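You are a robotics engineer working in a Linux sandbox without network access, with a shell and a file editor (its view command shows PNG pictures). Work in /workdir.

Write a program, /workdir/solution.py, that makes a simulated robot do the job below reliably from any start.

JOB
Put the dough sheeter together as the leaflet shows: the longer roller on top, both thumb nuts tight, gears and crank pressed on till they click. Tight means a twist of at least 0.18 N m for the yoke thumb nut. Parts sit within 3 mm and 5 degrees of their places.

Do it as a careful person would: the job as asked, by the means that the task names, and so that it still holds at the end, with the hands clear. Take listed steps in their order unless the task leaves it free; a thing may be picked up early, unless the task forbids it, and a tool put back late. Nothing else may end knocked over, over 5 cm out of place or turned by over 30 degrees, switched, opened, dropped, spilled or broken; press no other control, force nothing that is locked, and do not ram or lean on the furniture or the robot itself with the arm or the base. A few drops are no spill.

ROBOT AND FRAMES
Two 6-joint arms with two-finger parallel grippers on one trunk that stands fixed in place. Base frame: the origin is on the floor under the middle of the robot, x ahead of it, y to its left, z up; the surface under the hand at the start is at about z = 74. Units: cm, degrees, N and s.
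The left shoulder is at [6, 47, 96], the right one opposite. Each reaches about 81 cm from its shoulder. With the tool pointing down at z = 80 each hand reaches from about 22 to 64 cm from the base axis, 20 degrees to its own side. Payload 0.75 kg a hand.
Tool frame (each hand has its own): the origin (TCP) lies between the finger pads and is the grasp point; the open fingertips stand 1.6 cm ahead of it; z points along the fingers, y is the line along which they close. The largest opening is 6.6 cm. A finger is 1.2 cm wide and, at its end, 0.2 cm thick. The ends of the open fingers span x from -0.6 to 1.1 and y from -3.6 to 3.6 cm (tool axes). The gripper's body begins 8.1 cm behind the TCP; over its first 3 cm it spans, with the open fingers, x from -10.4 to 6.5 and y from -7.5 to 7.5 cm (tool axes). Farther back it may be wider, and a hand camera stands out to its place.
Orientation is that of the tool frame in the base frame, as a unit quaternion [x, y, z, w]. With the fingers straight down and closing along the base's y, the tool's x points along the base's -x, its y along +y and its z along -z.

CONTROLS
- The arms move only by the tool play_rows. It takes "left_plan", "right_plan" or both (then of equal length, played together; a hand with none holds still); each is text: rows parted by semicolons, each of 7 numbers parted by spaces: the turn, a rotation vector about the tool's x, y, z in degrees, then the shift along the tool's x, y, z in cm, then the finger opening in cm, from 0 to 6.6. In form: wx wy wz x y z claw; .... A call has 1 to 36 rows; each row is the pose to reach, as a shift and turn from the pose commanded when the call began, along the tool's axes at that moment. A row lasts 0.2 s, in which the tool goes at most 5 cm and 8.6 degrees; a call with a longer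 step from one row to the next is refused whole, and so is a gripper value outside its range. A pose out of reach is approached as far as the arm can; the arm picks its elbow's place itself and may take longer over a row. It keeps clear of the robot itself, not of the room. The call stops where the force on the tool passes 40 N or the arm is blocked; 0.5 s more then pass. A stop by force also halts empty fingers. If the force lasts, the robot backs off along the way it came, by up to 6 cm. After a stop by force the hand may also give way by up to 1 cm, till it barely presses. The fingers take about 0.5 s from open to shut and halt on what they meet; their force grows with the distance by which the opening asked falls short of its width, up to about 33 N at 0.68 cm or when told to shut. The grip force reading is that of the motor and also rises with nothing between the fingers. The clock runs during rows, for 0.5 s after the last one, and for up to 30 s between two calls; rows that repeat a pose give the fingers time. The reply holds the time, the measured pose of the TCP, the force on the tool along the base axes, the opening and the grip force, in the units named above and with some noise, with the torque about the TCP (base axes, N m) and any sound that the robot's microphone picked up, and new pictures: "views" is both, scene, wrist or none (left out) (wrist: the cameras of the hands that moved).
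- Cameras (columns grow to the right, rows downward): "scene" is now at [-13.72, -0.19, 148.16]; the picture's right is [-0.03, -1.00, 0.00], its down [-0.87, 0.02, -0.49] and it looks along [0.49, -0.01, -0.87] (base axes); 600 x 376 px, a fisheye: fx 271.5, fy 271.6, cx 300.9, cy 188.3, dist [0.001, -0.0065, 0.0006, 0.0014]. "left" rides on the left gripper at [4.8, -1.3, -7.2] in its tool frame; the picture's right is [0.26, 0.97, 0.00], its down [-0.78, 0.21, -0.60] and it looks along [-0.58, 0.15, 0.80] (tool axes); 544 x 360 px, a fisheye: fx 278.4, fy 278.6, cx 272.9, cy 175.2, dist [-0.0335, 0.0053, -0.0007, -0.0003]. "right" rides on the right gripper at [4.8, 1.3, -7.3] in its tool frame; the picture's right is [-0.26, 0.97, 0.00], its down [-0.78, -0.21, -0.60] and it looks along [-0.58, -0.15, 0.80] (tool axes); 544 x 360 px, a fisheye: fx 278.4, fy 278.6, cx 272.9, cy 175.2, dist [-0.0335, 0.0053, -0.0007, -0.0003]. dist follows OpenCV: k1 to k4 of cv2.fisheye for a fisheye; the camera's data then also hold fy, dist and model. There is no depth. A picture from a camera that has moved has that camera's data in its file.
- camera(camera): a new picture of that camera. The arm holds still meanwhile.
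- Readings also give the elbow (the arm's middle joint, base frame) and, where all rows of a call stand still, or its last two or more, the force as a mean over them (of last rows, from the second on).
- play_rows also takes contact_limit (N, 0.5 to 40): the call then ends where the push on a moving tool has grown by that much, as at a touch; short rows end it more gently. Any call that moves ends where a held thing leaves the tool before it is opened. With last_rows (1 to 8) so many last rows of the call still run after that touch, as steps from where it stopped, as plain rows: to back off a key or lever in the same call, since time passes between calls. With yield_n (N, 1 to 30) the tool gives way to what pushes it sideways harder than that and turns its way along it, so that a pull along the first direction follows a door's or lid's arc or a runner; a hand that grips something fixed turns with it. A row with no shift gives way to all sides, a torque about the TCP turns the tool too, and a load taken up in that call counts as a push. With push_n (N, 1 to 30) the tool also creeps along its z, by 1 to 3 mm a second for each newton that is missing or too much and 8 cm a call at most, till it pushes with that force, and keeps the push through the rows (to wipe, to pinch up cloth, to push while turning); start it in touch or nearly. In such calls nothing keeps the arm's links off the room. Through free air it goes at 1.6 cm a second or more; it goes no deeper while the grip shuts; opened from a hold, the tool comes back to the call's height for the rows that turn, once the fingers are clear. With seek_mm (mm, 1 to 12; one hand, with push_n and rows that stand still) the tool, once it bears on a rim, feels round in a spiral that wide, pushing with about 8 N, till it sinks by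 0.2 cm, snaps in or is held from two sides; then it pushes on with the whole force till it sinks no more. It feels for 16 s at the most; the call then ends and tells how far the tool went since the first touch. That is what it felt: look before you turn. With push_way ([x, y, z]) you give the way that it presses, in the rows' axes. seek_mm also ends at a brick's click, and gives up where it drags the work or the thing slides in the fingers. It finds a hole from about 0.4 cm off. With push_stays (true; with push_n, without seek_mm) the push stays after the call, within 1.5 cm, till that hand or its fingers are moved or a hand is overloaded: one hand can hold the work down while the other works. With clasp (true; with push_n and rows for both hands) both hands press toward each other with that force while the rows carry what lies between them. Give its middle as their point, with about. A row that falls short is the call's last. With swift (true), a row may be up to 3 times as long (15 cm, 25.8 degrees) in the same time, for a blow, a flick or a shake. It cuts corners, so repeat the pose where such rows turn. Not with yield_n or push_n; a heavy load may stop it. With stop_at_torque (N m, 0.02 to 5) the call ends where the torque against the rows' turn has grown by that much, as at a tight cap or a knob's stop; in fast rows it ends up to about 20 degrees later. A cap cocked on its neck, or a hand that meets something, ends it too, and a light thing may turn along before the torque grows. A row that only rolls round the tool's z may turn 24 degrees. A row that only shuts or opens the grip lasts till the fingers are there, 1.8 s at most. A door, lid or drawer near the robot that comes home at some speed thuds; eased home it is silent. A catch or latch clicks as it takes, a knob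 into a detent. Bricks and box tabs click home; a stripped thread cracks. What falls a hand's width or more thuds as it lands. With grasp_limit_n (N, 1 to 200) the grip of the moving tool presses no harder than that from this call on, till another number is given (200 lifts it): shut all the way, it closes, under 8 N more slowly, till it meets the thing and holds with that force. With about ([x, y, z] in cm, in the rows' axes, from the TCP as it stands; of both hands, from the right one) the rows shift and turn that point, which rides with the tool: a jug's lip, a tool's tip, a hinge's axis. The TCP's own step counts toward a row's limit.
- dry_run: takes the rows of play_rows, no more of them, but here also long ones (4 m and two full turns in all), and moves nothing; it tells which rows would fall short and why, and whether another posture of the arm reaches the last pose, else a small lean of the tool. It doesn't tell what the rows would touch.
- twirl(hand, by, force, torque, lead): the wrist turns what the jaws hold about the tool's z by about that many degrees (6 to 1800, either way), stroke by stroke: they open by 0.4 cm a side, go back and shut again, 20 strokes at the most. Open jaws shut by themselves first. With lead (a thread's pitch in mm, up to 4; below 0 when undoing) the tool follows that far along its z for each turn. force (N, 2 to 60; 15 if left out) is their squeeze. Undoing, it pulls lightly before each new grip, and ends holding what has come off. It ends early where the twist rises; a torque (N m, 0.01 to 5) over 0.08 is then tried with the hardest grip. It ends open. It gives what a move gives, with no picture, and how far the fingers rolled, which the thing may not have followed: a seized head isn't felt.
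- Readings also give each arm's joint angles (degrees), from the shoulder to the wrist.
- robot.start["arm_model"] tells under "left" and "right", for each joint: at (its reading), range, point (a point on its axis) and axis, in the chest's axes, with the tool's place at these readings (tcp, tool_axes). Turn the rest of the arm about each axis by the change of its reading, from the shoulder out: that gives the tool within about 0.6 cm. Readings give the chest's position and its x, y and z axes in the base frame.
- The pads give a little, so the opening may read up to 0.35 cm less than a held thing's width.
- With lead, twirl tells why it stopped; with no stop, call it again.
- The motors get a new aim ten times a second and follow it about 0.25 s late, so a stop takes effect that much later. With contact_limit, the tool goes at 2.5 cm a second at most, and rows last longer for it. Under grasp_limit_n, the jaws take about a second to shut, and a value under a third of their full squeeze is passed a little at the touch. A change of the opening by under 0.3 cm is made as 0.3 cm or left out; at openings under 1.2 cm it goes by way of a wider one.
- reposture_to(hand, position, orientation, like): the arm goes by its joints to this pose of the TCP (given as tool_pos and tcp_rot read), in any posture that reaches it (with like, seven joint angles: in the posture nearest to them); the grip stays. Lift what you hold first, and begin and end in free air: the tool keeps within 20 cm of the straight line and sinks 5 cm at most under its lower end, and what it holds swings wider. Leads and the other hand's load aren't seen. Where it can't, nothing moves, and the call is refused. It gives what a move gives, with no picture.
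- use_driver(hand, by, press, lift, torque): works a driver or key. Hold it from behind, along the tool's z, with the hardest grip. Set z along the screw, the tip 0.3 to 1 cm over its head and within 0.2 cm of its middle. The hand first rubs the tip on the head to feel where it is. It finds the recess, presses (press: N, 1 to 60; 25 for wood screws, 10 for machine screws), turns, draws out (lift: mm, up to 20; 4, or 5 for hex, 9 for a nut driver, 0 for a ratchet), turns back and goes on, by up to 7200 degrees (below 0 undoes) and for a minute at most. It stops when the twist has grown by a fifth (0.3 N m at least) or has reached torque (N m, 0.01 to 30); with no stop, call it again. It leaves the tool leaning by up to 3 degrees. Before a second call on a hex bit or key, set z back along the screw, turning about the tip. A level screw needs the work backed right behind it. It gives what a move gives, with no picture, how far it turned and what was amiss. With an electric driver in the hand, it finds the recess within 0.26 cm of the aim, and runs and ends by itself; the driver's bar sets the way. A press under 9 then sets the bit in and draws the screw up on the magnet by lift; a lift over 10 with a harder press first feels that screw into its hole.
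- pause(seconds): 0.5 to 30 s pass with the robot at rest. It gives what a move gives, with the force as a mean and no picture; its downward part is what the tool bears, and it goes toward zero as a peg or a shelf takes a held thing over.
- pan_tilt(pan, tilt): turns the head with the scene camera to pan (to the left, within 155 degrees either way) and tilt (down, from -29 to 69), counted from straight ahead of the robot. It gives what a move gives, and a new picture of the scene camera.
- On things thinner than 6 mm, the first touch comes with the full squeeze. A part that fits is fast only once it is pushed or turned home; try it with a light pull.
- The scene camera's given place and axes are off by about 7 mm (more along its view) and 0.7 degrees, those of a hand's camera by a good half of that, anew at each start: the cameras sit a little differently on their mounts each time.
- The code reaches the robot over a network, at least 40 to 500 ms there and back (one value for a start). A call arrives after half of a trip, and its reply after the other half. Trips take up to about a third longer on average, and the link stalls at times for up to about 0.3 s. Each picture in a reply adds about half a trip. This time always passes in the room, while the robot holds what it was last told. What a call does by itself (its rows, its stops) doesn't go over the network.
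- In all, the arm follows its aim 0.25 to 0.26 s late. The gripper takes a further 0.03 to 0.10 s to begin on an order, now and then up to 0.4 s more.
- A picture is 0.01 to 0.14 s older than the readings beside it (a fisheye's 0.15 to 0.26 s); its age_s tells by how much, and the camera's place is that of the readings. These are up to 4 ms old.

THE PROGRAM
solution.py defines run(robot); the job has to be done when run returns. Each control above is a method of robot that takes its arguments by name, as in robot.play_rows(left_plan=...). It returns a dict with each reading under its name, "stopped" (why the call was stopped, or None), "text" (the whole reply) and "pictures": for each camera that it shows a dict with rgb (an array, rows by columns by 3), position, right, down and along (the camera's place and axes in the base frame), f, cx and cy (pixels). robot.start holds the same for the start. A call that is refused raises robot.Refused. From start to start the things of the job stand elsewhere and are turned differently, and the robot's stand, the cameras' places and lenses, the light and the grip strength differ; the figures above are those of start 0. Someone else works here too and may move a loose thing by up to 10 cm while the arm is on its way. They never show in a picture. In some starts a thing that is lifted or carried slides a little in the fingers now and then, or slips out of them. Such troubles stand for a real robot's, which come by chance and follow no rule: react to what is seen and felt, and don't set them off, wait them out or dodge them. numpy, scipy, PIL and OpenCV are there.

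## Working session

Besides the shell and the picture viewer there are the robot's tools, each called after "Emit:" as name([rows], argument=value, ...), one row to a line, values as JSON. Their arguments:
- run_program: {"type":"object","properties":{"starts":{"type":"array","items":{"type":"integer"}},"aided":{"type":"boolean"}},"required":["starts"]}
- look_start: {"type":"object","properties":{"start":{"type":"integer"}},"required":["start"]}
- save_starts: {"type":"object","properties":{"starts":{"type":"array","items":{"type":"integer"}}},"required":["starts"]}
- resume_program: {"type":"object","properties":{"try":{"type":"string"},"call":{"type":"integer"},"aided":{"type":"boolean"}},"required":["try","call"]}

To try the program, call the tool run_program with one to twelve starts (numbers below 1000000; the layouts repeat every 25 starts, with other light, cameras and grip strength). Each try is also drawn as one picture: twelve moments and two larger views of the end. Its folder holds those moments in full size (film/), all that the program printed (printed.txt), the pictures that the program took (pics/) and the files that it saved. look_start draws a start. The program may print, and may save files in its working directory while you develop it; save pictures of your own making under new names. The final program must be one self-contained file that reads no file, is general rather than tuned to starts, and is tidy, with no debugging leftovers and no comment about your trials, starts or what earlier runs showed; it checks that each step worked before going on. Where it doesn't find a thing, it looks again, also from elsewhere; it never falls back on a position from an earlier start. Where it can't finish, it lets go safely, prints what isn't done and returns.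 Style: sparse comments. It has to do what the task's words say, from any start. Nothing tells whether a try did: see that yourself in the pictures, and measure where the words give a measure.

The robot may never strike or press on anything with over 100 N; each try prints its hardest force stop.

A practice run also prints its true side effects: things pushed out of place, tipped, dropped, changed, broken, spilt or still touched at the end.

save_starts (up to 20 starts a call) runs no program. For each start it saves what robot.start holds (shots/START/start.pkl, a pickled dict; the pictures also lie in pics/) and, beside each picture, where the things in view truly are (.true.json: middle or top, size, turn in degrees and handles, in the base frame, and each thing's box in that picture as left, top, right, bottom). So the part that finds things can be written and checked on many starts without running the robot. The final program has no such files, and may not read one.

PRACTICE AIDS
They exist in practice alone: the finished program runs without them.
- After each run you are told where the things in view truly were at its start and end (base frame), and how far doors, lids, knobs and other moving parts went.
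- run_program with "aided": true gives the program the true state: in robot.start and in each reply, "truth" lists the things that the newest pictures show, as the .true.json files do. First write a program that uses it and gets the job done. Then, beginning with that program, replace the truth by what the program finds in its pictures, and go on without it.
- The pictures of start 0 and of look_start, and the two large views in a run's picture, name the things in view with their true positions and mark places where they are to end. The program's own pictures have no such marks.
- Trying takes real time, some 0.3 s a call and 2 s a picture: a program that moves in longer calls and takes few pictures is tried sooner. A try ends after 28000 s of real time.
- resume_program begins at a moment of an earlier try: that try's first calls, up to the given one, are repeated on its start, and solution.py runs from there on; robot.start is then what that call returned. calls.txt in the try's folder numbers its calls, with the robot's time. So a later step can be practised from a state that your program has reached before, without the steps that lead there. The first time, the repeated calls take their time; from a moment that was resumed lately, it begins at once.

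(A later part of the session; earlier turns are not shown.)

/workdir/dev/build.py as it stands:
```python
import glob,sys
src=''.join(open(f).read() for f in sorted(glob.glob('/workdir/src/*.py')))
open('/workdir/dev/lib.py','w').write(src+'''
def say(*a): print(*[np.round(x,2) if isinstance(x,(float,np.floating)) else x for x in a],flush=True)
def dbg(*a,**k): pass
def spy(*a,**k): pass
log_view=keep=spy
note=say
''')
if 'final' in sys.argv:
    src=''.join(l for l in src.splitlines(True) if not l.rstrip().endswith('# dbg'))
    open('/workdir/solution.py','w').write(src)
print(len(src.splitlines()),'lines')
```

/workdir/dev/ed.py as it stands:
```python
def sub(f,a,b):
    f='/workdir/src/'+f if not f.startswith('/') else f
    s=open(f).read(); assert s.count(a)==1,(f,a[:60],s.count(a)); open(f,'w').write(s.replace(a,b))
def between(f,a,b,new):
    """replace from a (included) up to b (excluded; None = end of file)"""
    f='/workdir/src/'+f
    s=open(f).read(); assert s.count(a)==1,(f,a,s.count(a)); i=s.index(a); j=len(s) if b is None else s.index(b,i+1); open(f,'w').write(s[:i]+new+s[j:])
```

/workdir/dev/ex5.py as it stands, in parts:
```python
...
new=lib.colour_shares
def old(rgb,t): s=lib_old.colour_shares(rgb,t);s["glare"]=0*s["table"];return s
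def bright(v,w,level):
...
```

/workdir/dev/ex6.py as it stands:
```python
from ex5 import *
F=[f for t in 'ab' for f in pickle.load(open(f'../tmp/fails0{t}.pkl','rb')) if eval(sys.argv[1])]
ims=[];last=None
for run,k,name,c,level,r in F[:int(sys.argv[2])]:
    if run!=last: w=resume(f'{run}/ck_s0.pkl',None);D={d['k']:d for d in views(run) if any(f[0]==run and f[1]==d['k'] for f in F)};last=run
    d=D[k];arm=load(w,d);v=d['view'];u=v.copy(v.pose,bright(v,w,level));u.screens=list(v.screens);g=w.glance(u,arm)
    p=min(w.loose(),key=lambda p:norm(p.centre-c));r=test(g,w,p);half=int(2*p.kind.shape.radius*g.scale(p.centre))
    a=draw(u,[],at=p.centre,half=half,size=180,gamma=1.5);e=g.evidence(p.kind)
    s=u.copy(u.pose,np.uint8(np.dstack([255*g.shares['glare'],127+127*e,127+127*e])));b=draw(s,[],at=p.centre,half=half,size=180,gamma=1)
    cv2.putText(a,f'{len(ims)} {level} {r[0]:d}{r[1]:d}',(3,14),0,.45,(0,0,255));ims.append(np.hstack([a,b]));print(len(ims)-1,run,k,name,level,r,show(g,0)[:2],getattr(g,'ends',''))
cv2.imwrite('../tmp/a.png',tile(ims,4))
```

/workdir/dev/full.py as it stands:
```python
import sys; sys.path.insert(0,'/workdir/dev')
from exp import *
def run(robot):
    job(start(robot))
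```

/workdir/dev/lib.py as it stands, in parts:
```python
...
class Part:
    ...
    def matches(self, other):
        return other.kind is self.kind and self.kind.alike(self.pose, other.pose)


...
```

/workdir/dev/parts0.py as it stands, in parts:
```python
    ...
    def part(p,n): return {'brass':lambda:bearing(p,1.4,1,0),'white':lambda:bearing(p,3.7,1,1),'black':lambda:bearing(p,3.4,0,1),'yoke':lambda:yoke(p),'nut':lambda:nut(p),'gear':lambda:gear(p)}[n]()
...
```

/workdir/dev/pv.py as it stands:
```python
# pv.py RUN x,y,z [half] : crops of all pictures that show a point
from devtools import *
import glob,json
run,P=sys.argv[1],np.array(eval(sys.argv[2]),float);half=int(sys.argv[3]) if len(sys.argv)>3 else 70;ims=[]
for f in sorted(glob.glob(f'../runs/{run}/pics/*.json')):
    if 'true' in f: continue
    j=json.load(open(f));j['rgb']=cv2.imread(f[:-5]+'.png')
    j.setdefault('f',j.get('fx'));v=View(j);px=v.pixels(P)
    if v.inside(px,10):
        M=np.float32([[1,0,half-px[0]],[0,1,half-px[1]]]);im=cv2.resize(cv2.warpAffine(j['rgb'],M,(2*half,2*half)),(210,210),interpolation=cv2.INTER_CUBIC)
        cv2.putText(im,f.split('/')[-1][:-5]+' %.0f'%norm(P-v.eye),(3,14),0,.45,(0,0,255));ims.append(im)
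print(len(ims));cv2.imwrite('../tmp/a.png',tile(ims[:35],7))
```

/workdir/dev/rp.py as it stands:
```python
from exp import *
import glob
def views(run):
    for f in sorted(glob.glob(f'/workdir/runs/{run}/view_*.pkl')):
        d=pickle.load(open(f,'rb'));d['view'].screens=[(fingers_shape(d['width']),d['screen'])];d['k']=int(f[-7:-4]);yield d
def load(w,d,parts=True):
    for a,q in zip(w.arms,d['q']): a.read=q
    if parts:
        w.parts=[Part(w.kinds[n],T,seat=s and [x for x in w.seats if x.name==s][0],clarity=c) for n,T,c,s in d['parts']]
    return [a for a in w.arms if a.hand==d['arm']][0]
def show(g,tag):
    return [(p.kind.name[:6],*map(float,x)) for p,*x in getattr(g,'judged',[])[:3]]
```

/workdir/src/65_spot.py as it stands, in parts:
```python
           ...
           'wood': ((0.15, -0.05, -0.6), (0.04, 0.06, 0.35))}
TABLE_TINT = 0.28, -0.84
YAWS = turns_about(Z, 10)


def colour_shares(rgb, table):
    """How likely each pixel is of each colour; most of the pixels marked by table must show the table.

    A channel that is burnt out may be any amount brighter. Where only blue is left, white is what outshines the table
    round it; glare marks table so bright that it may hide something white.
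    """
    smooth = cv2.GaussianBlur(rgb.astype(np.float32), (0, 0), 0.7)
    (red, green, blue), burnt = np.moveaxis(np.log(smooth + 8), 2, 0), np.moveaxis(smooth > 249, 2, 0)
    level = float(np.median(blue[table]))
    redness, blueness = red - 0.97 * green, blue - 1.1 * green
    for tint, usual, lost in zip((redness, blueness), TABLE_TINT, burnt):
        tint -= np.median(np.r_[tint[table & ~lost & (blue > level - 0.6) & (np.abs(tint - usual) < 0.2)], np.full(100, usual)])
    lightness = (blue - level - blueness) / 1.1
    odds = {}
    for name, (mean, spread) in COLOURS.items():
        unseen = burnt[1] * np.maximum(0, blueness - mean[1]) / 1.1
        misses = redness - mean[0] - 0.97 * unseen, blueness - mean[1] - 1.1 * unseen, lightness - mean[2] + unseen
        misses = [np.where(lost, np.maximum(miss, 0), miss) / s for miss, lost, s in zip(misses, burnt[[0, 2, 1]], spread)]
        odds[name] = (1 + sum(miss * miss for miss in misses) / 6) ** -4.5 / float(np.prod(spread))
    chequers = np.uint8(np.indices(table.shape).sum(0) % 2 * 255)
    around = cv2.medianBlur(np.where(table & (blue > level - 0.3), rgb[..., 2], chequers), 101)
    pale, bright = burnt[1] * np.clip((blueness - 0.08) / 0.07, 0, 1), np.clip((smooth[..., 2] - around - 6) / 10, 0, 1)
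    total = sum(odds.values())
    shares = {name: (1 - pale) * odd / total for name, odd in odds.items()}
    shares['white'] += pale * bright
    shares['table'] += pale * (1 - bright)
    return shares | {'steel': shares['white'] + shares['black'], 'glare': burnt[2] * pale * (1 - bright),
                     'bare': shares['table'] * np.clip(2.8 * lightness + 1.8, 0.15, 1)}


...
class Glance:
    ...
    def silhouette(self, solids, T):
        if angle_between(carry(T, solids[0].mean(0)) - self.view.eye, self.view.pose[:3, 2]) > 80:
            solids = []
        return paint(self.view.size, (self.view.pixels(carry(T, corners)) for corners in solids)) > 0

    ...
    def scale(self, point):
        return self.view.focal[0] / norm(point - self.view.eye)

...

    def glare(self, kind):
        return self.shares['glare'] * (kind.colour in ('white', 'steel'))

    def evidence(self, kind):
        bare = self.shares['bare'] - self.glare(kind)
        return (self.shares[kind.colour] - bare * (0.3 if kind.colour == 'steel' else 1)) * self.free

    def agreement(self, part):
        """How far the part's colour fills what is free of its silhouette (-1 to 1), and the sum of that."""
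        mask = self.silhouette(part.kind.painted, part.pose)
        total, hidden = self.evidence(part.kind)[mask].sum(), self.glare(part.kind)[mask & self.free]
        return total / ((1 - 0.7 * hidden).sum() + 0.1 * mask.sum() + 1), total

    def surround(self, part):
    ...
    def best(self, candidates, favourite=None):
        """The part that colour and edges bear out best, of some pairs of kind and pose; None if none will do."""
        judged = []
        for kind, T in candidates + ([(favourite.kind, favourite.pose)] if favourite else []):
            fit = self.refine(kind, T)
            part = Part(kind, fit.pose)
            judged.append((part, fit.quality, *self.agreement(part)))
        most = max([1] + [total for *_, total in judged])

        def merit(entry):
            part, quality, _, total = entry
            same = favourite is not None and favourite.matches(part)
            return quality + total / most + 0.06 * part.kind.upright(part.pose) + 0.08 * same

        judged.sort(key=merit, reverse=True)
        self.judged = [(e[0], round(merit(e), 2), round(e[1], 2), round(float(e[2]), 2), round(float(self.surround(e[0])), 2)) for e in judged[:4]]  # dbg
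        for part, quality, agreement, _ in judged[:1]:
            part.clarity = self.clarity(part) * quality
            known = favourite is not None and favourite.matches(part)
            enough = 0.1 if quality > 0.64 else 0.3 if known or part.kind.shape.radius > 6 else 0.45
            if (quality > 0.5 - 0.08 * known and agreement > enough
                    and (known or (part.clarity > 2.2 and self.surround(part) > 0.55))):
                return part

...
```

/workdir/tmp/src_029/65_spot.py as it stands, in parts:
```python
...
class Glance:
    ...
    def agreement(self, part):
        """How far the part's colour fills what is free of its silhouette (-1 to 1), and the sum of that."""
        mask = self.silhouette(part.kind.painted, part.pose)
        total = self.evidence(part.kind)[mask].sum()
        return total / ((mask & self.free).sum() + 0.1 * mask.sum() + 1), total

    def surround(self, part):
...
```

View /workdir/tmp/a.png

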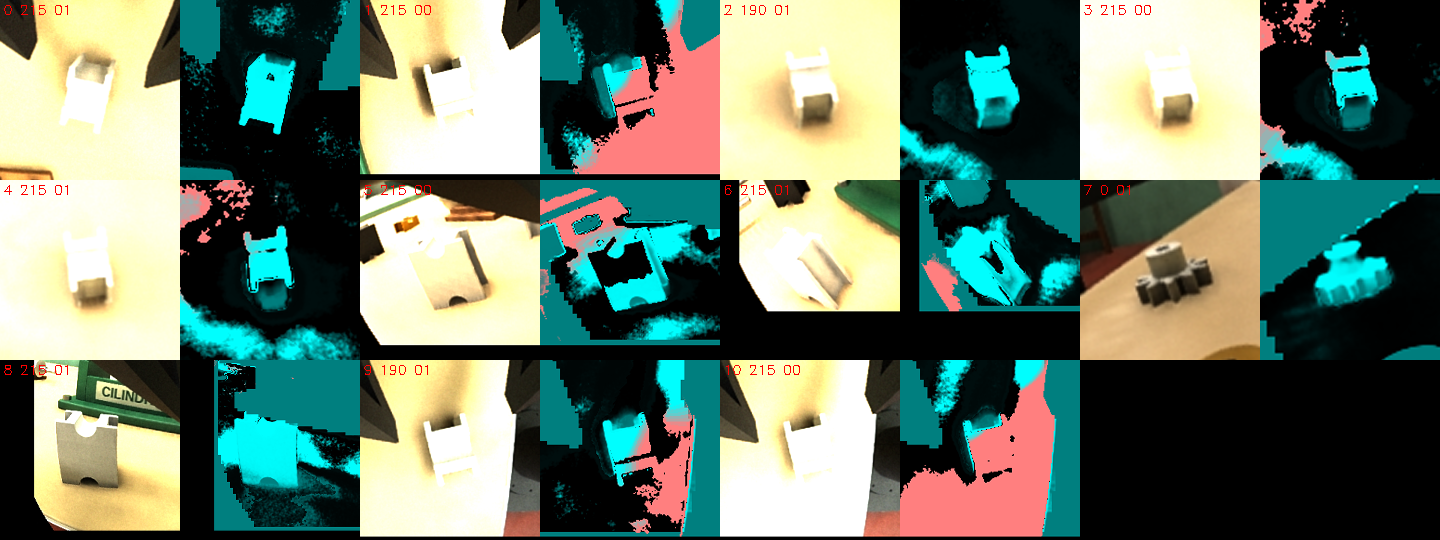

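```bash
cd /workdir/dev; cat > /tmp/e6.py <<'E'
import sys; sys.path.insert(0,'/workdir/dev')
from ed import *
sub('65_spot.py','''        total, hidden = self.evidence(part.kind)[mask].sum(), self.glare(part.kind)[mask & self.free]
        return total / ((1 - 0.7 * hidden).sum() + 0.1 * mask.sum() + 1), total
''','''        total = self.evidence(part.kind)[mask].sum()
        return total / ((mask & self.free).sum() + 0.1 * mask.sum() + 1), total
''')
sub('65_spot.py','''    def glare(self, kind):
        return self.shares['glare'] * (kind.colour in ('white', 'steel'))

    def evidence(self, kind):
        bare = self.shares['bare'] - self.glare(kind)
''','''    def dazzle(self, part):
        """How much of a part that may shine white is burnt out."""
        mask = self.silhouette(part.kind.painted, part.pose)
        return self.shares['pale'][mask].sum() / (mask.sum() + 1) * (part.kind.colour in SHINING)

    def evidence(self, kind):
        bare = self.shares['bare'] - self.shares['glare'] * (kind.colour in SHINING)
''')
sub('65_spot.py',"TABLE_TINT = 0.28, -0.84\n","TABLE_TINT = 0.28, -0.84\nSHINING = 'white', 'steel'\n")
sub('65_spot.py',"shares['black'], 'glare'","shares['black'], 'pale': pale, 'glare'")
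sub('65_spot.py','''            known = favourite is not None and favourite.matches(part)
            enough = 0.1 if quality > 0.64 else 0.3 if known or part.kind.shape.radius > 6 else 0.45
            if (quality > 0.5 - 0.08 * known and agreement > enough
''','''            known, dazzle = favourite is not None and favourite.matches(part), self.dazzle(part)
            enough = 0.1 if quality > 0.64 else 0.3 if known or part.kind.shape.radius > 6 else 0.45
            if (quality > 0.5 - 0.08 * known - 0.12 * dazzle and agreement > enough * (1 - dazzle)
''')
E
python /tmp/e6.py; python build.py; sed -i 's/s\["glare"\]=0/s["glare"]=s["pale"]=0/' ex5.py
ALL="('white',)"
export OMP_NUM_THREADS=1 OPENBLAS_NUM_THREADS=1
(time python ex5.py "['039_start51','039_start57','039_start64','039_start52']" 0,190,215,240 "'new'," $ALL a > /tmp/a.txt 2>&1 &
python ex5.py "['039_start68','039_start72','039_start58','039_start53']" 0,190,215,240 "'new'," $ALL b > /tmp/b.txt 2>&1; wait); cat /tmp/a.txt /tmp/b.txt; python ex6.py "f[4]<250" 28
```

```text
2912 lines
middle bearing  8 0: new [8 8] | 190: new [8 8] | 215: new [7 8] | 240: new [5 5]
white gear      9 0: new [9 9] | 190: new [9 9] | 215: new [9 9] | 240: new [7 8]
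middle bearing  11 0: new [11 11] | 190: new [11 11] | 215: new [8 9] | 240: new [4 5]
white gear      10 0: new [ 9 10] | 190: new [10 10] | 215: new [10 10] | 240: new [10 10]
0 039_start51 45 middle bearing 240 (False, False) [('middle', 1.51, 0.56, 0.04, 0.96), ('white ', 1.3, 0.3, 0.06, 0.96)] 
1 039_start51 77 white gear 240 (False, True) [('white ', 1.75, 0.61, 0.26, 0.96), ('white ', 1.75, 0.61, 0.26, 0.96)] 
2 039_start52 24 middle bearing 215 (False, True) [('middle', 1.51, 0.42, 0.24, 0.92), ('middle', 1.5, 0.41, 0.24, 0.92)] 
3 039_start52 24 middle bearing 240 (False, False) [('middle', -1.25, 0.03, -0.0, 0.97), ('white ', -4.13, 0.14, -0.0, 0.98)] 
4 039_start52 25 middle bearing 240 (False, False) [('middle', -11.01, 0.08, -0.01, 0.97), ('white ', -18.72, 0.28, -0.02, 0.98)] 
5 039_start52 85 white gear 240 (False, False) [('white ', 1.71, 0.57, 0.07, 0.96), ('white ', 1.68, 0.57, 0.07, 0.96)] 
6 039_start68 27 middle bearing 215 (False, False) [('middle', 1.39, 0.39, 0.65, 0.74), ('middle', 1.38, 0.35, 0.55, 0.73)] 
7 039_start68 27 middle bearing 240 (False, False) [('middle', 1.49, 0.49, 0.2, 0.91), ('middle', 1.4, 0.39, 0.2, 0.9)] 
8 039_start68 42 middle bearing 240 (False, False) [('middle', 1.7, 0.56, 0.21, 0.96), ('middle', 1.7, 0.56, 0.22, 0.96)] 
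9 039_start68 51 middle bearing 240 (False, False) [('white ', 1.24, 0.24, 0.25, 0.88), ('middle', 0.6, 0.48, 0.03, 0.79)] 
10 039_start68 51 middle bearing 240 (False, False) [('white ', 1.33, 0.44, 0.34, 0.68), ('white ', 1.19, 0.19, 0.38, 0.76)] 
11 039_start68 79 white gear 0 (False, True) [('white ', 1.75, 0.61, 0.43, 0.96), ('white ', 1.74, 0.6, 0.44, 0.96)] 
12 039_start72 55 middle bearing 240 (False, False) [('middle', -631.46, 0.5, -0.17, 0.97)] 
13 039_start53 39 middle bearing 215 (False, True) [('middle', 1.8, 0.66, 0.81, 0.53), ('middle', 1.8, 0.66, 0.81, 0.53)] 
14 039_start53 39 middle bearing 240 (False, True) [('middle', 1.73, 0.65, 0.44, 0.41), ('middle', 1.45, 0.53, 0.43, 0.4)] 
15 039_start53 63 middle bearing 215 (False, False) [('middle', 1.51, 0.51, 0.06, 0.96), ('middle', 1.48, 0.34, 0.08, 0.96)] 
16 039_start53 63 middle bearing 240 (False, False) [('middle', 1.16, 0.16, 0.03, 0.93), ('middle', 1.07, 0.11, 0.03, 0.93)] 
real	1m41.358s
user	1m39.182s
sys	0m0.746s
```

View /workdir/tmp/a.png

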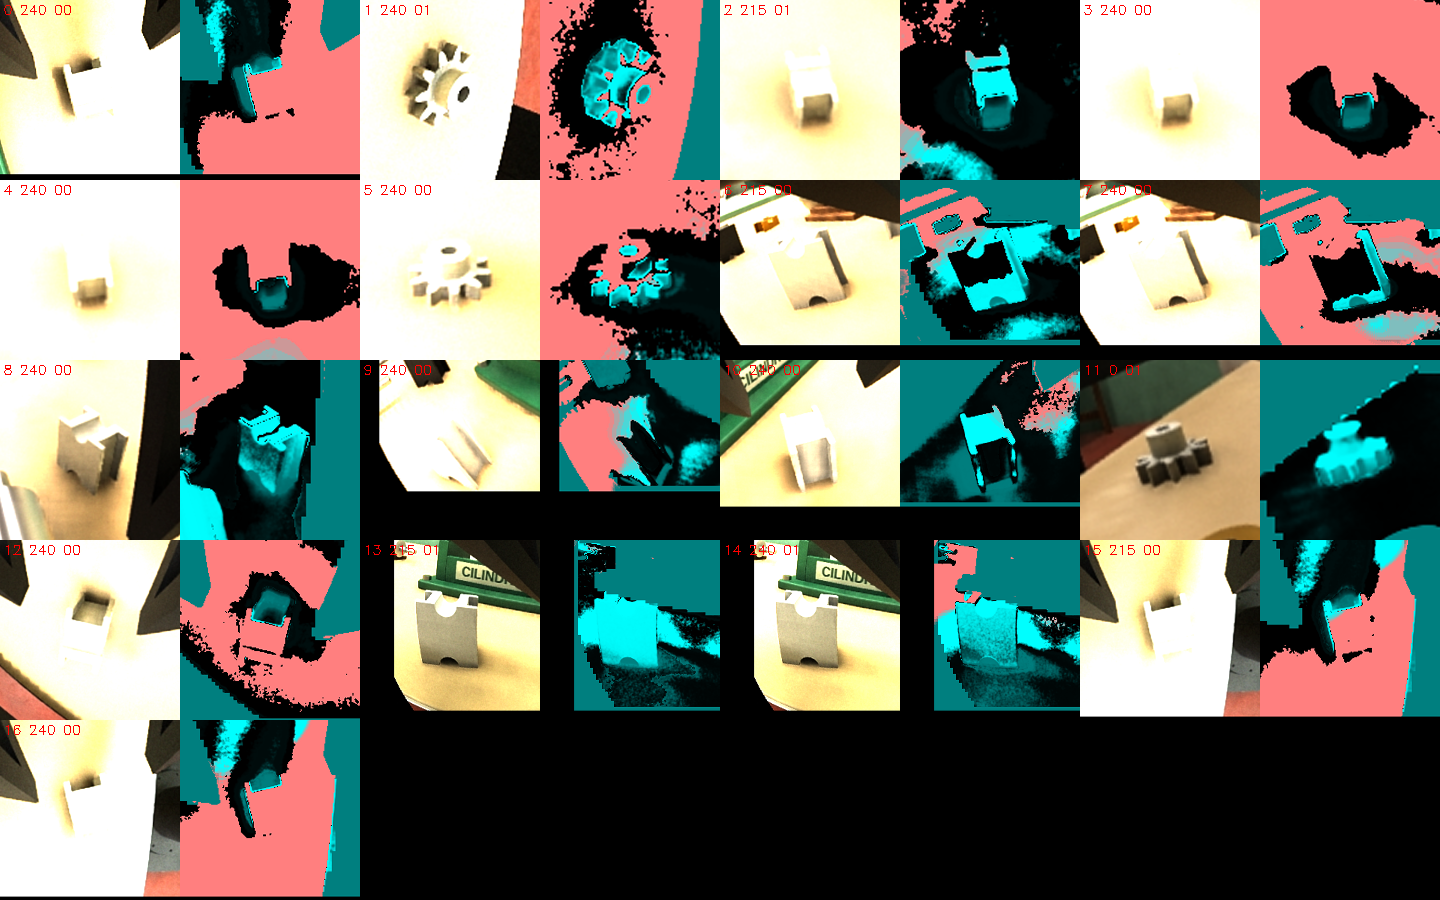

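```bash
cd /workdir/dev; cat > /tmp/e7.py <<'E'
import sys; sys.path.insert(0,'/workdir/dev')
from ed import *
sub('65_spot.py','agreement > enough * (1 - dazzle)','agreement > enough - 0.5 * dazzle')
sub('65_spot.py','most = max([1] + [total for *_, total in judged])','most = max((max(total, 3 * self.scale(part.centre) ** 2) for part, *_, total in judged), default=1)')
E
python /tmp/e7.py; python build.py; cp full.py ../solution.py
```

```text
2912 lines
```

Emit:
run_program(starts=[86,1017,1088,1075,1019,1095])

```text
start 86: the program ran to its end; ended at 1920 s after 655 calls; force stops 0; side effects: none; picture: runs/046_start86/film.png
truly, at the start (base frame, cm): brass bottom bearing middle [49.4, 11.5, 74.7], turned 56.0 degrees; brass bottom bearing middle [23.9, 18.5, 74.7], turned 42.0 degrees; white middle bearing middle [25.2, -4.6, 75.9], turned 27.0 degrees; white middle bearing middle [28.3, 49.9, 75.9], turned 99.0 degrees; black top bearing middle [24.2, 31.5, 75.7], turned -140.0 degrees; black top bearing middle [22.3, 49.2, 75.7], turned -20.0 degrees; lower sheeter roller middle [34.2, 32.5, 76.6], turned 7.0 degrees; upper sheeter roller middle [41.9, 32.7, 76.6], turned -173.0 degrees; green sheeter yoke middle [23.7, 3.8, 74.5], turned 168.0 degrees; green sheeter yoke middle [51.4, -39.6, 74.5], turned -21.0 degrees; yoke thumb nut middle [47.4, -15.9, 74.6], turned -91.0 degrees; yoke thumb nut middle [55.5, -18.7, 74.6], turned -79.0 degrees; white sheeter gear middle [41.6, -26.1, 75.1], turned -81.0 degrees; red sheeter gear middle [38.9, -40.3, 75.1], turned 145.0 degrees; sheeter crank middle [34.3, -15.5, 75.0], turned 53.0 degrees; roller rest middle [37.9, 33.9, 74.7], turned -83.0 degrees
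truly, at the end (base frame, cm): black top bearing middle [35.0, 12.5, 87.0], turned -90.0 degrees; black top bearing middle [35.0, -2.4, 87.0], turned 90.0 degrees; lower sheeter roller middle [35.0, 4.1, 81.6], turned 0.0 degrees; upper sheeter roller middle [34.9, 3.3, 85.3], turned 180.0 degrees; green sheeter yoke middle [35.0, -2.3, 89.3], turned -90.0 degrees; green sheeter yoke middle [34.9, 12.5, 89.3], turned -90.0 degrees; yoke thumb nut middle [32.3, -2.4, 90.4], turned -89.0 degrees; yoke thumb nut middle [32.3, 12.4, 90.4], turned 22.0 degrees; white sheeter gear middle [35.0, -4.7, 81.6], turned 0.0 degrees; red sheeter gear middle [34.9, -4.7, 85.3], turned 0.0 degrees; sheeter crank middle [34.9, -8.9, 82.3], turned 178.0 degrees; roller rest middle [37.9, 33.9, 74.7], turned -83.0 degrees
  push bottom bearing [53.94 14.53 75.15] 1.9 True ('left', array([-4.69,  5.06]), array([53.28, 18.36, 75.15])) call 131
  efforts 48.44 49.48
SETBACK right bottom bearing no yoke could be taken for a rake call 131
  push bottom bearing [53.94 14.53 75.15] 2.08 True ('left', array([1.3 , 7.66]), array([52.61, 19.  , 75.15])) call 131
  efforts 48.67 51.04
SETBACK right bottom bearing the left arm stopped: a pose is out of reach call 159
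  push yoke [24.09  3.59 74.5 ] 2.34 False ('left', array([4.42, 0.02]), array([27.52,  2.9 , 74.5 ])) call 370
  efforts 41.06 inf
DONE
t 1919.4 cpu 251 views 128 MB 210

start 1017: the program ran to its end; ended at 1712 s after 624 calls; force stops 0; side effects: none; picture: runs/046_start1017/film.png
truly, at the start (base frame, cm): brass bottom bearing middle [31.2, -10.9, 74.7], turned 118.0 degrees; brass bottom bearing middle [53.9, -17.5, 74.7], turned 91.0 degrees; white middle bearing middle [53.8, 0.8, 75.9], turned -113.0 degrees; white middle bearing middle [31.4, 5.2, 75.9], turned -19.0 degrees; black top bearing middle [36.8, 5.8, 75.7], turned 9.0 degrees; black top bearing middle [29.8, -5.6, 75.7], turned -99.0 degrees; lower sheeter roller middle [44.0, 19.4, 76.6], turned -2.0 degrees; upper sheeter roller middle [51.6, 18.5, 76.6], turned 178.0 degrees; green sheeter yoke middle [41.7, -28.7, 74.5], turned -92.0 degrees; green sheeter yoke middle [22.9, -13.1, 74.5], turned 168.0 degrees; yoke thumb nut middle [35.7, -57.2, 74.6], turned 26.0 degrees; yoke thumb nut middle [54.5, -29.8, 74.6], turned -71.0 degrees; white sheeter gear middle [45.6, -35.8, 75.1], turned -53.0 degrees; red sheeter gear middle [48.1, -57.0, 75.1], turned 14.0 degrees; sheeter crank middle [33.8, -39.1, 75.0], turned -63.0 degrees; roller rest middle [47.8, 20.3, 74.7], turned -92.0 degrees
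truly, at the end (base frame, cm): brass bottom bearing middle [40.0, -2.6, 80.9], turned 90.0 degrees; brass bottom bearing middle [40.0, -17.4, 80.9], turned -90.0 degrees; white middle bearing middle [40.0, -17.4, 83.5], turned 90.0 degrees; white middle bearing middle [40.0, -2.6, 83.5], turned -90.0 degrees; black top bearing middle [40.0, -17.4, 87.0], turned 90.0 degrees; black top bearing middle [40.0, -2.6, 87.0], turned -90.0 degrees; lower sheeter roller middle [40.0, -10.9, 81.6], turned 0.0 degrees; upper sheeter roller middle [40.0, -11.7, 85.3], turned -180.0 degrees; green sheeter yoke middle [39.9, -2.7, 89.3], turned 90.0 degrees; green sheeter yoke middle [40.0, -17.4, 89.3], turned 90.0 degrees; yoke thumb nut middle [37.3, -2.6, 90.4], turned 1.0 degrees; yoke thumb nut middle [37.3, -17.4, 90.4], turned 3.0 degrees; sheeter crank middle [40.0, -23.9, 82.3], turned 160.0 degrees
DONE
t 1711.8 cpu 116 views 114 MB 217

start 1088: the program ran to its end; ended at 2949 s after 993 calls; force stops 0; side effects: none; picture: runs/046_start1088/film.png
truly, at the start (base frame, cm): brass bottom bearing middle [30.8, 2.7, 74.7], turned -111.0 degrees; brass bottom bearing middle [42.8, 12.1, 74.7], turned -123.0 degrees; white middle bearing middle [60.4, 11.8, 75.9], turned 72.0 degrees; white middle bearing middle [65.7, 26.4, 75.9], turned -37.0 degrees; black top bearing middle [39.3, -0.7, 75.7], turned -146.0 degrees; black top bearing middle [41.0, 35.0, 75.7], turned 36.0 degrees; lower sheeter roller middle [48.8, 30.7, 76.6], turned 4.0 degrees; upper sheeter roller middle [56.5, 30.6, 76.6], turned -176.0 degrees; green sheeter yoke middle [48.9, -16.5, 74.5], turned -110.0 degrees; green sheeter yoke middle [40.0, -32.0, 74.5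], turned -79.0 degrees; yoke thumb nut middle [38.6, -21.7, 74.6], turned -138.0 degrees; yoke thumb nut middle [37.2, -11.6, 74.6], turned 158.0 degrees; white sheeter gear middle [34.5, -38.6, 75.1], turned -134.0 degrees; red sheeter gear middle [62.1, -19.4, 75.1], turned 141.0 degrees; sheeter crank middle [59.3, -32.4, 75.0], turned -169.0 degrees; roller rest middle [52.6, 31.9, 74.7], turned -86.0 degrees
truly, at the end (base frame, cm): brass bottom bearing middle [50.0, 7.4, 80.9], turned -90.0 degrees; white middle bearing middle [50.0, 7.4, 83.5], turned 90.0 degrees; black top bearing middle [50.0, -7.4, 87.0], turned -90.0 degrees; black top bearing middle [50.0, 7.4, 87.0], turned -90.0 degrees; lower sheeter roller middle [50.0, -0.9, 81.6], turned 0.0 degrees; upper sheeter roller middle [50.0, -1.7, 85.3], turned -180.0 degrees; green sheeter yoke middle [50.1, -7.4, 89.3], turned 90.0 degrees; green sheeter yoke middle [50.1, 7.3, 89.3], turned -90.0 degrees; yoke thumb nut middle [47.3, -7.4, 90.4], turned -49.0 degrees; yoke thumb nut middle [47.3, 7.4, 90.4], turned 170.0 degrees; white sheeter gear middle [50.0, -9.8, 81.6], turned 0.0 degrees; red sheeter gear middle [50.1, -9.8, 85.3], turned -180.0 degrees; sheeter crank middle [50.8, -13.9, 82.4], turned 0.0 degrees; roller rest middle [52.5, 32.0, 74.7], turned -86.0 degrees
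SETBACK crank the crank is not in its seat call 703
SETBACK crank no crank was found call 762
SETBACK crank no crank was found call 805
SETBACK crank no crank was found call 854
SETBACK crank no crank was found call 904
SETBACK crank no crank was found call 950
SETBACK crank no crank was found call 992
FAILED Setback('no crank was found') call 992
t 2948.9 cpu 135 views 200 MB 215

start 1075: the program ran to its end; ended at 1665 s after 626 calls; force stops 0; side effects: none; picture: runs/046_start1075/film.png
truly, at the start (base frame, cm): brass bottom bearing middle [28.8, 24.3, 74.7], turned 95.0 degrees; brass bottom bearing middle [27.6, 18.6, 74.7], turned 106.0 degrees; white middle bearing middle [52.1, 2.7, 75.9], turned 28.0 degrees; white middle bearing middle [23.3, -0.6, 75.9], turned 21.0 degrees; black top bearing middle [27.5, 10.7, 75.7], turned 163.0 degrees; black top bearing middle [61.3, 7.7, 75.7], turned -173.0 degrees; lower sheeter roller middle [42.9, 20.7, 76.6], turned 13.0 degrees; upper sheeter roller middle [50.5, 21.7, 76.6], turned -167.0 degrees; green sheeter yoke middle [50.6, -28.2, 74.5], turned -100.0 degrees; green sheeter yoke middle [37.8, -38.2, 74.5], turned -52.0 degrees; yoke thumb nut middle [66.1, -27.7, 74.6], turned -149.0 degrees; yoke thumb nut middle [43.8, -21.2, 74.6], turned 88.0 degrees; white sheeter gear middle [49.5, -54.8, 75.1], turned -161.0 degrees; red sheeter gear middle [32.7, -28.1, 75.1], turned 70.0 degrees; sheeter crank middle [57.7, -8.6, 75.0], turned 36.0 degrees; roller rest middle [46.4, 22.5, 74.7], turned -77.0 degrees
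truly, at the end (base frame, cm): brass bottom bearing middle [40.0, 2.5, 80.9], turned -90.0 degrees; white middle bearing middle [40.0, -12.4, 83.5], turned 90.0 degrees; white middle bearing middle [40.0, 2.5, 83.5], turned -90.0 degrees; black top bearing middle [40.0, 2.4, 87.0], turned -90.0 degrees; black top bearing middle [40.0, -12.4, 87.0], turned 90.0 degrees; lower sheeter roller middle [40.1, -5.9, 81.6], turned 0.0 degrees; upper sheeter roller middle [40.0, -6.7, 85.3], turned -180.0 degrees; green sheeter yoke middle [40.0, -12.4, 89.3], turned -89.0 degrees; green sheeter yoke middle [40.0, 2.4, 89.3], turned 90.0 degrees; yoke thumb nut middle [37.3, -12.4, 90.4], turned -66.0 degrees; yoke thumb nut middle [37.3, 2.4, 90.4], turned 14.0 degrees; white sheeter gear middle [40.1, -14.8, 81.6], turned 0.0 degrees; red sheeter gear middle [40.0, -14.8, 85.3], turned 0.0 degrees; sheeter crank middle [40.0, -18.9, 82.3], turned 3.0 degrees
  push crank [57.26 -8.8  75.01] 8.08 True ('right', array([-8.87, -5.41]), array([ 51.94, -15.37,  75.01])) call 291
  efforts 42.05 1.76
  push crank [57.26 -8.8  75.01] 10.09 False ('right', array([-6.02, -9.01]), array([ 53.2 , -16.28,  75.01])) call 298
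  efforts 50.9 1.89
DONE
t 1664.9 cpu 130 views 121 MB 220

start 1019: the program ran to its end; ended at 1519 s after 579 calls; force stops 0; side effects: none; picture: runs/046_start1019/film.png
truly, at the start (base frame, cm): brass bottom bearing middle [56.2, 4.7, 74.7], turned -104.0 degrees; brass bottom bearing middle [28.6, 28.0, 74.7], turned 116.0 degrees; white middle bearing middle [22.6, -8.9, 75.9], turned -23.0 degrees; white middle bearing middle [46.2, 6.3, 75.9], turned 123.0 degrees; black top bearing middle [37.5, 18.2, 75.7], turned 88.0 degrees; black top bearing middle [24.1, 1.8, 75.7], turned 155.0 degrees; lower sheeter roller middle [46.7, 22.7, 76.6], turned -2.0 degrees; upper sheeter roller middle [54.4, 21.8, 76.6], turned 178.0 degrees; green sheeter yoke middle [33.1, -24.5, 74.5], turned 96.0 degrees; green sheeter yoke middle [33.9, -41.2, 74.5], turned 52.0 degrees; yoke thumb nut middle [45.6, -32.6, 74.6], turned 166.0 degrees; yoke thumb nut middle [47.8, -43.3, 74.6], turned 17.0 degrees; white sheeter gear middle [38.9, 5.8, 75.1], turned -41.0 degrees; red sheeter gear middle [55.1, -18.8, 75.1], turned -75.0 degrees; sheeter crank middle [65.2, -49.3, 75.0], turned -1.0 degrees; roller rest middle [50.6, 23.6, 74.7], turned -92.0 degrees
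truly, at the end (base frame, cm): brass bottom bearing middle [40.0, -17.4, 80.9], turned -90.0 degrees; brass bottom bearing middle [40.0, -2.6, 80.9], turned -90.0 degrees; black top bearing middle [40.0, -17.5, 87.0], turned 90.0 degrees; lower sheeter roller middle [40.0, -10.9, 81.6], turned 0.0 degrees; upper sheeter roller middle [39.9, -11.7, 85.3], turned -180.0 degrees; green sheeter yoke middle [40.0, -17.3, 89.3], turned 90.0 degrees; green sheeter yoke middle [40.1, -2.5, 89.3], turned -90.0 degrees; yoke thumb nut middle [37.3, -17.4, 90.4], turned -109.0 degrees; yoke thumb nut middle [37.3, -2.6, 90.4], turned 2.0 degrees; white sheeter gear middle [40.0, -19.8, 81.6], turned 0.0 degrees; sheeter crank middle [39.9, -23.9, 82.3], turned 178.0 degrees
DONE
t 1519.3 cpu 94 views 103 MB 219

start 1095: the program ran to its end; ended at 1452 s after 615 calls; force stops 0; side effects: none; picture: runs/046_start1095/film.png
truly, at the start (base frame, cm): brass bottom bearing middle [33.0, 32.3, 74.7], turned -170.0 degrees; brass bottom bearing middle [58.9, 3.9, 74.7], turned 21.0 degrees; white middle bearing middle [28.1, 9.4, 75.9], turned -5.0 degrees; white middle bearing middle [50.0, 13.6, 75.9], turned -89.0 degrees; black top bearing middle [24.8, 40.5, 75.7], turned 24.0 degrees; black top bearing middle [40.5, 13.9, 75.7], turned -107.0 degrees; lower sheeter roller middle [45.9, 30.4, 76.6], turned -10.0 degrees; upper sheeter roller middle [53.3, 28.3, 76.6], turned 170.0 degrees; green sheeter yoke middle [25.9, -17.9, 74.5], turned 94.0 degrees; green sheeter yoke middle [42.3, -17.2, 74.5], turned 131.0 degrees; yoke thumb nut middle [56.2, -28.8, 74.6], turned 150.0 degrees; yoke thumb nut middle [46.4, -40.5, 74.6], turned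 -149.0 degrees; white sheeter gear middle [25.4, -6.0, 75.1], turned 161.0 degrees; red sheeter gear middle [37.3, -42.6, 75.1], turned 47.0 degrees; sheeter crank middle [45.5, -32.0, 75.0], turned -68.0 degrees; roller rest middle [49.8, 30.6, 74.7], turned -100.0 degrees
truly, at the end (base frame, cm): black top bearing middle [40.0, 7.4, 87.0], turned -90.0 degrees; black top bearing middle [40.0, -7.5, 87.0], turned -90.0 degrees; lower sheeter roller middle [40.0, -0.9, 81.6], turned 0.0 degrees; upper sheeter roller middle [40.0, -1.7, 85.3], turned -180.0 degrees; green sheeter yoke middle [40.1, 7.4, 89.3], turned -90.0 degrees; green sheeter yoke middle [40.0, -7.4, 89.3], turned 90.0 degrees; yoke thumb nut middle [37.3, 7.4, 90.4], turned -84.0 degrees; yoke thumb nut middle [37.3, -7.4, 90.4], turned -116.0 degrees; white sheeter gear middle [40.0, -9.8, 81.6], turned 0.0 degrees; red sheeter gear middle [40.0, -9.8, 85.3], turned -180.0 degrees; sheeter crank middle [40.0, -13.9, 82.3], turned 177.0 degrees; roller rest middle [50.0, 30.6, 74.7], turned -100.0 degrees
DONE
t 1452.0 cpu 84 views 100 MB 219
```

```bash
cd /workdir; awk '/checkpoint s14/,0' runs/046_start1088/log.txt | cut -c1-170 | head -70; echo; sed -n 1,95p runs/046_start86/log.txt | cut -c1-170; cat dev/v1.py
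```

```text
== checkpoint s14 after call 674
crank cost 3.08 right direct [ 59.5  -32.55  75.01] t 1817.5 call 674
  [view 97 table]
  hover [-0.2   0.01  0.   -0.07  0.02 -0.16] 5.28 16
  at part [ 0.05 -0.03  0.03 -0.08 -0.14 -0.11] open 4.5
  width 2.11 of 2.1 z [ 0.04 -0.13 -0.99] [3.8 2.5 6.4]
  [view 98 hold]
  hold  [ 0.11  0.04 -0.01 -0.43  0.48  0.51] q 0.67 | loose [ 0.17  0.   -0.06 -1.03  2.09  0.54] 0.69
  [view 99 hold]
  hold  [ 0.04 -0.01 -0.01 -0.29  0.31  0.21] q 0.69 | loose [ 0.06 -0.03  0.   -0.98  1.14  0.07] 0.69
  frame [-0.05  0.08  0.    0.03  0.01  0.01] q 0.69 36.6
  short 0.0 z [ 0.25  0.12 -0.96] right
  lined up [-0.03 -1.75 -0.03  0.04  0.05 -0.17]
  feel 1.3 left 0.54 [ 0.05 -0.54 -0.02  0.06  0.07 -0.28] [-4.  -3.5  0.1]
  feel 1.3 left 0.54 [ 0.05 -0.54 -0.02  0.06  0.07 -0.28] [-4.  -3.5  0.1]
  feel 1.3 left 0.54 [ 0.05 -0.54 -0.02  0.06  0.07 -0.28] [-4.  -3.5  0.1]
  feel 1.3 left 0.54 [ 0.05 -0.54 -0.02  0.06  0.07 -0.28] [-4.  -3.5  0.1]
  press 9 [-1.22  8.95  0.51] [ 0.06 -0.1  -0.01 -0.04 -0.01 -0.07] []
  press 16 [ 1.1  17.62  1.3 ] [ 0.02  0.02 -0.    0.06  0.   -0.13] ['snap']
  down 0.03 [ 0.06 -0.03  0.04 -0.03 -0.16  0.17] [-0.5  0.8 -1.4]
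  [view 100 seated]
  frame [ 0.    0.01  0.    0.01  0.02 -0.03] q 0.72 47.52
  seated 0.33 32.8 0.0 short -0.09
  [view 101 seated]
  frame [-0.02  0.07 -0.    0.03  0.03 -0.  ] q 0.68 156.22
  seated 0.49 63.2 0.72 short 0.04
  [view 102 seated]
  frame [-0.02  0.07  0.01  0.03  0.03  0.01] q 0.7 145.28
  seated 0.49 63.69 0.62 short 0.0
  [view 103 seated]
  frame [-0.    0.03 -0.01 -0.08  0.02  0.15] q 0.71 121.73
  seated 0.48 61.34 0.76 short 0.01
  [view 104 seated]
  frame [-0.01  0.06  0.02  0.05 -0.   -0.06] q 0.71 120.54
  seated 0.49 57.35 0.6 short -0.02
SETBACK crank the crank is not in its seat call 703
SETBACK crank no crank was found call 762
SETBACK crank no crank was found call 805
SETBACK crank no crank was found call 854
SETBACK crank no crank was found call 904
SETBACK crank no crank was found call 950
SETBACK crank no crank was found call 992
FAILED Setback('no crank was found') call 992
Traceback (most recent call last):
  File "/workdir/dev/exp.py", line 20, in job
    try: w.assemble();note('DONE')
         ~~~~~~~~~~^^
  File "/workdir/dev/lib.py", line 2892, in assemble
    self.persist(self.fit, seat)
    ~~~~~~~~~~~~^^^^^^^^^^^^^^^^
  File "/workdir/dev/lib.py", line 2881, in persist
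    raise Setback(str(setback)) from None
lib.Setback: no crank was found

t 2948.9 cpu 135 views 200 MB 215

== checkpoint cal after call 38
== checkpoint s0 after call 53
left bottom bearing cost 20.54 left relay [24.23 18.28 74.7 ] t 189.6 call 53
  [view 20 table]
  hover [-0.03 -0.02 -0.    0.03 -0.01 -0.2 ] 11.27 16
  at part [-0.09  0.08  0.01 -0.03  0.06  0.04] open 4.3
  width 3.34 of 3.6 z [-0.53 -0.47 -0.71] [-1.2  3.6  8.8]
  [view 21 hold]
  hold  [-0.07  0.04 -0.01 -0.12 -0.04 -0.64] q 0.52 | loose [-0.01  0.01 -0.14 -0.43  0.68 -1.51] 0.52
  laid [53.36 39.84 75.15] [ 0.02  0.    0.04  0.01 -0.25  0.28] [-3.8  0.5  4.1]
  [view 22 table]
left bottom bearing cost 19.74 left relay [53.5  40.48 75.15] t 232.8 call 69
  [view 23 table]
  hover [ 0.01  0.01  0.    0.   -0.01 -0.19] 9.63 16
  at part [-0.07 -0.08 -0.1  -0.42  0.14  0.08] open 6.0
  width 3.34 of 3.6 z [-0.14 -0.7  -0.7 ] [0.5 0.5 1.1]
  [view 24 hold]
  hold  [-0.06  0.01 -0.02 -0.01  0.02 -0.23] q 0.54 | loose [ 0.04 -0.01 -0.19  0.16  0.72 -0.49] 0.56
  laid [56.54 27.09 74.25] [ 0.06 -0.04 -0.07  0.07 -0.18  0.06] [-1.5  0.3  1.5]
  [view 25 table]
left bottom bearing cost 2.1 left direct [56.66 26.98 74.7 ] t 268.9 call 83
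  [view 26 table]
  hover [  -0.03    0.09    0.      0.07   -0.01 -179.95] 12.11 16
  at part [-0.03  0.12 -0.09  0.28  0.1  -0.11] open 4.7
  width 2.24 of 2.3 z [ 0.  0. -1.] [-1.4  0.8  3.6]
  [view 27 hold]
  hold  [-0.01 -0.01 -0.01 -0.1   0.17  0.15] q 0.62 | loose [ 0.02 -0.01 -0.04 -0.46  1.25  0.13] 0.6
  [view 28 hold]
  hold  [ 0.01  0.01 -0.01 -0.05 -0.07  0.28] q 0.68 | loose [ 0.01  0.01 -0.03 -0.22 -0.43  0.3 ] 0.68
  frame [-0.    0.    0.02 -0.03  0.08 -0.15] q 0.71 300.69
  short 1.4 z [ 0. -0. -1.] left
  lined up [ 0.04 -0.    8.91  0.02 -0.1   0.02]
  feel 8.6 left 7.91 [ 0.07 -0.03  7.91  0.05  0.15 -0.15] [0.9 1.4 0.7]
  feel 8.6 left 7.91 [ 0.07 -0.03  7.91  0.05  0.15 -0.15] [0.9 1.4 0.7]
  feel 8.6 left 7.91 [ 0.07 -0.03  7.91  0.05  0.15 -0.15] [0.9 1.4 0.7]
  feel 8.6 left 7.91 [ 0.07 -0.03  7.91  0.05  0.15 -0.15] [0.9 1.4 0.7]
  down 1.49 [ 0.09 -0.01  1.49  0.17  0.13  0.04] [0.2 0.2 1.8]
  [view 29 seated]
  frame [-0.01 -0.01  0.01  0.02  0.07 -0.14] q 0.71 368.84
  seated 0.62 54.79 0.85 short -0.08
== checkpoint s1 after call 99
right bottom bearing cost 22.13 left relay [49.84 11.19 74.7 ] t 309.0 call 99
  [view 30 table]
  hover [-0.08 -0.12  0.    0.02 -0.02 -0.45] 10.57 16
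  at part [-0.07  0.07  0.05 -0.    0.07 -0.2 ] open 4.3
  width 3.38 of 3.6 z [-0.4  -0.59 -0.7 ] [-1.1  1.1  4.8]
  [view 31 hold]
  hold  [-0.04  0.01 -0.01 -0.14 -0.05 -0.17] q 0.52 | loose [-0.    0.01 -0.09 -0.71 -0.   -0.51] 0.52
  laid [49.2  22.95 75.15] [ 0.08  0.02 -0.02 -0.18 -0.28 -0.06] [-6.4  1.9  2.2]
  [view 32 table]
right bottom bearing cost 34.95 left relay [49.85 23.47 75.15] t 395.1 call 128
  [view 39 table]
  hover None None 16
  push bottom bearing [53.94 14.53 75.15] 1.9 True ('left', array([-4.69,  5.06]), array([53.28, 18.36, 75.15])) call 131
  efforts 48.44 49.48
SETBACK right bottom bearing no yoke could be taken for a rake call 131
  push bottom bearing [53.94 14.53 75.15] 2.08 True ('left', array([1.3 , 7.66]), array([52.61, 19.  , 75.15])) call 131
  efforts 48.67 51.04
right bottom bearing cost 55.19 left relay [53.94 14.53 75.15] t 412.6 call 131
  [view 40 table]
  hover [ 0.11  0.09 -0.   -0.01 -0.01  1.03] 13.18 16
  at part [ 0.01 -0.01  0.01 -0.1   0.22  0.07] open 3.9
  width 1.29 of 1.5 z [ 0.41 -0.68 -0.6 ] [-1.6  1.3  0.6]
  [view 41 hold]
  hold  [-0.06  0.05 -0.01  0.18  0.37 -0.35] q 0.66 | loose [-0.01  0.04 -0.09  0.79  1.44 -0.66] 0.7
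  laid [53.62 20.99 75.8 ] [ 0.01 -0.03 -0.04  0.1   0.02 -0.05] [-3.7  1.6  4.5]
  [view 42 table]
right bottom bearing cost 6.8 left direct [53.43 20.31 75.8 ] t 478.5 call 145
  [view 43 table]
  hover [-0.04 -0.02 -0.   -0.05 -0.06  0.42] 13.12 16
  at part [-0.   -0.1   0.04 -0.05  0.16 -0.34] open 4.7
  width 2.24 of 2.3 z [ 0.06  0.25 -0.97] [-1.6 -0.7  3.3]
  [view 44 hold]
  hold  [ 0.01 -0.   -0.   -0.02  0.14 -0.05] q 0.7 | loose [ 0.02 -0.   -0.02 -0.01  0.53 -0.18] 0.7
  [view 45 hold]
  hold  [-0.01  0.01  0.    0.13 -0.18  0.27] q 0.62 | loose [-0.02  0.    0.02  0.43 -0.63  0.35] 0.62
  frame [-0.11 -0.03  0.01 -0.1   0.02  0.17] q 0.68 145.16
  short 1.05 z [ 0.97 -0.   -0.26] left
  lined up [-0.07  0.07  9.    0.25  0.19  0.11]
  feel 8.6 left 8.16 [ 0.18 -0.01  8.16  0.22 -0.13  0.08] [-1.5  3.6  0.7]
  feel 8.6 left 8.16 [ 0.18 -0.01  8.16  0.22 -0.13  0.08] [-1.5  3.6  0.7]
  feel 8.6 left 8.16 [ 0.18 -0.01  8.16  0.22 -0.13  0.08] [-1.5  3.6  0.7]
  feel 8.6 left 8.16 [ 0.18 -0.01  8.16  0.22 -0.13  0.08] [-1.5  3.6  0.7]
SETBACK right bottom bearing the left arm stopped: a pose is out of reach call 159
  [view 46 hold]
  hold  [-0.   -0.01  0.    0.05 -0.06  0.23] q 0.62 | loose [-0.02 -0.01  0.05  0.29 -0.16  0.32] 0.62
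  frame [-0.08 -0.03  0.   -0.07  0.07  0.26] q 0.68 148.2
  short 1.05 z [ 0.96 -0.   -0.27] left
  lined up [ 0.06  0.05  8.9   0.16  0.05 -0.09]
  feel 8.6 left 8.02 [ 0.15  0.01  8.02 -0.15  0.   -0.1 ] [-0.7  2.8  1.1]
  feel 8.6 left 8.02 [ 0.15  0.01  8.02 -0.15  0.   -0.1 ] [-0.7  2.8  1.1]
  feel 8.6 left 8.02 [ 0.15  0.01  8.02 -0.15  0.   -0.1 ] [-0.7  2.8  1.1]
  feel 8.6 left 8.02 [ 0.15  0.01  8.02 -0.15  0.   -0.1 ] [-0.7  2.8  1.1]
  down 1.39 [ 0.16  0.06  1.39 -0.12 -0.09  0.06] [-0.1  4.6  1.9]
  [view 47 seated]
from rp import *
# python v1.py run k,k,k [half] : logged views with the parts as believed
run=sys.argv[1];ks=eval('['+sys.argv[2]+']');half=int(sys.argv[3]) if len(sys.argv)>3 else 0
w=resume(f'{run}/ck_cal.pkl',None);ims=[]
for d in views(run):
    if d['k'] not in ks: continue
    arm=load(w,d);v=d['view'];t=w.parts[d['target']] if d['target'] is not None else None
    if d.get('held'): t=w.parts[d['held'][0]];t.pose=arm.tool@d['held'][1]
    items=[(p.kind.shape,p.pose,(255,0,255),w.scenery([p])) for p in w.parts if half==0 or p is t]
    im=draw(v,items,at=t.centre,half=half,size=390,rot=False) if half and t else draw(v,items,sc=1.15,rot=False)
    cv2.putText(im,f'{d["k"]} {d.get("tag")}',(4,16),0,.55,(255,255,0),2);ims.append(im)
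cv2.imwrite('../tmp/a.png',tile(ims,min(len(ims),5 if half else 3)))
```

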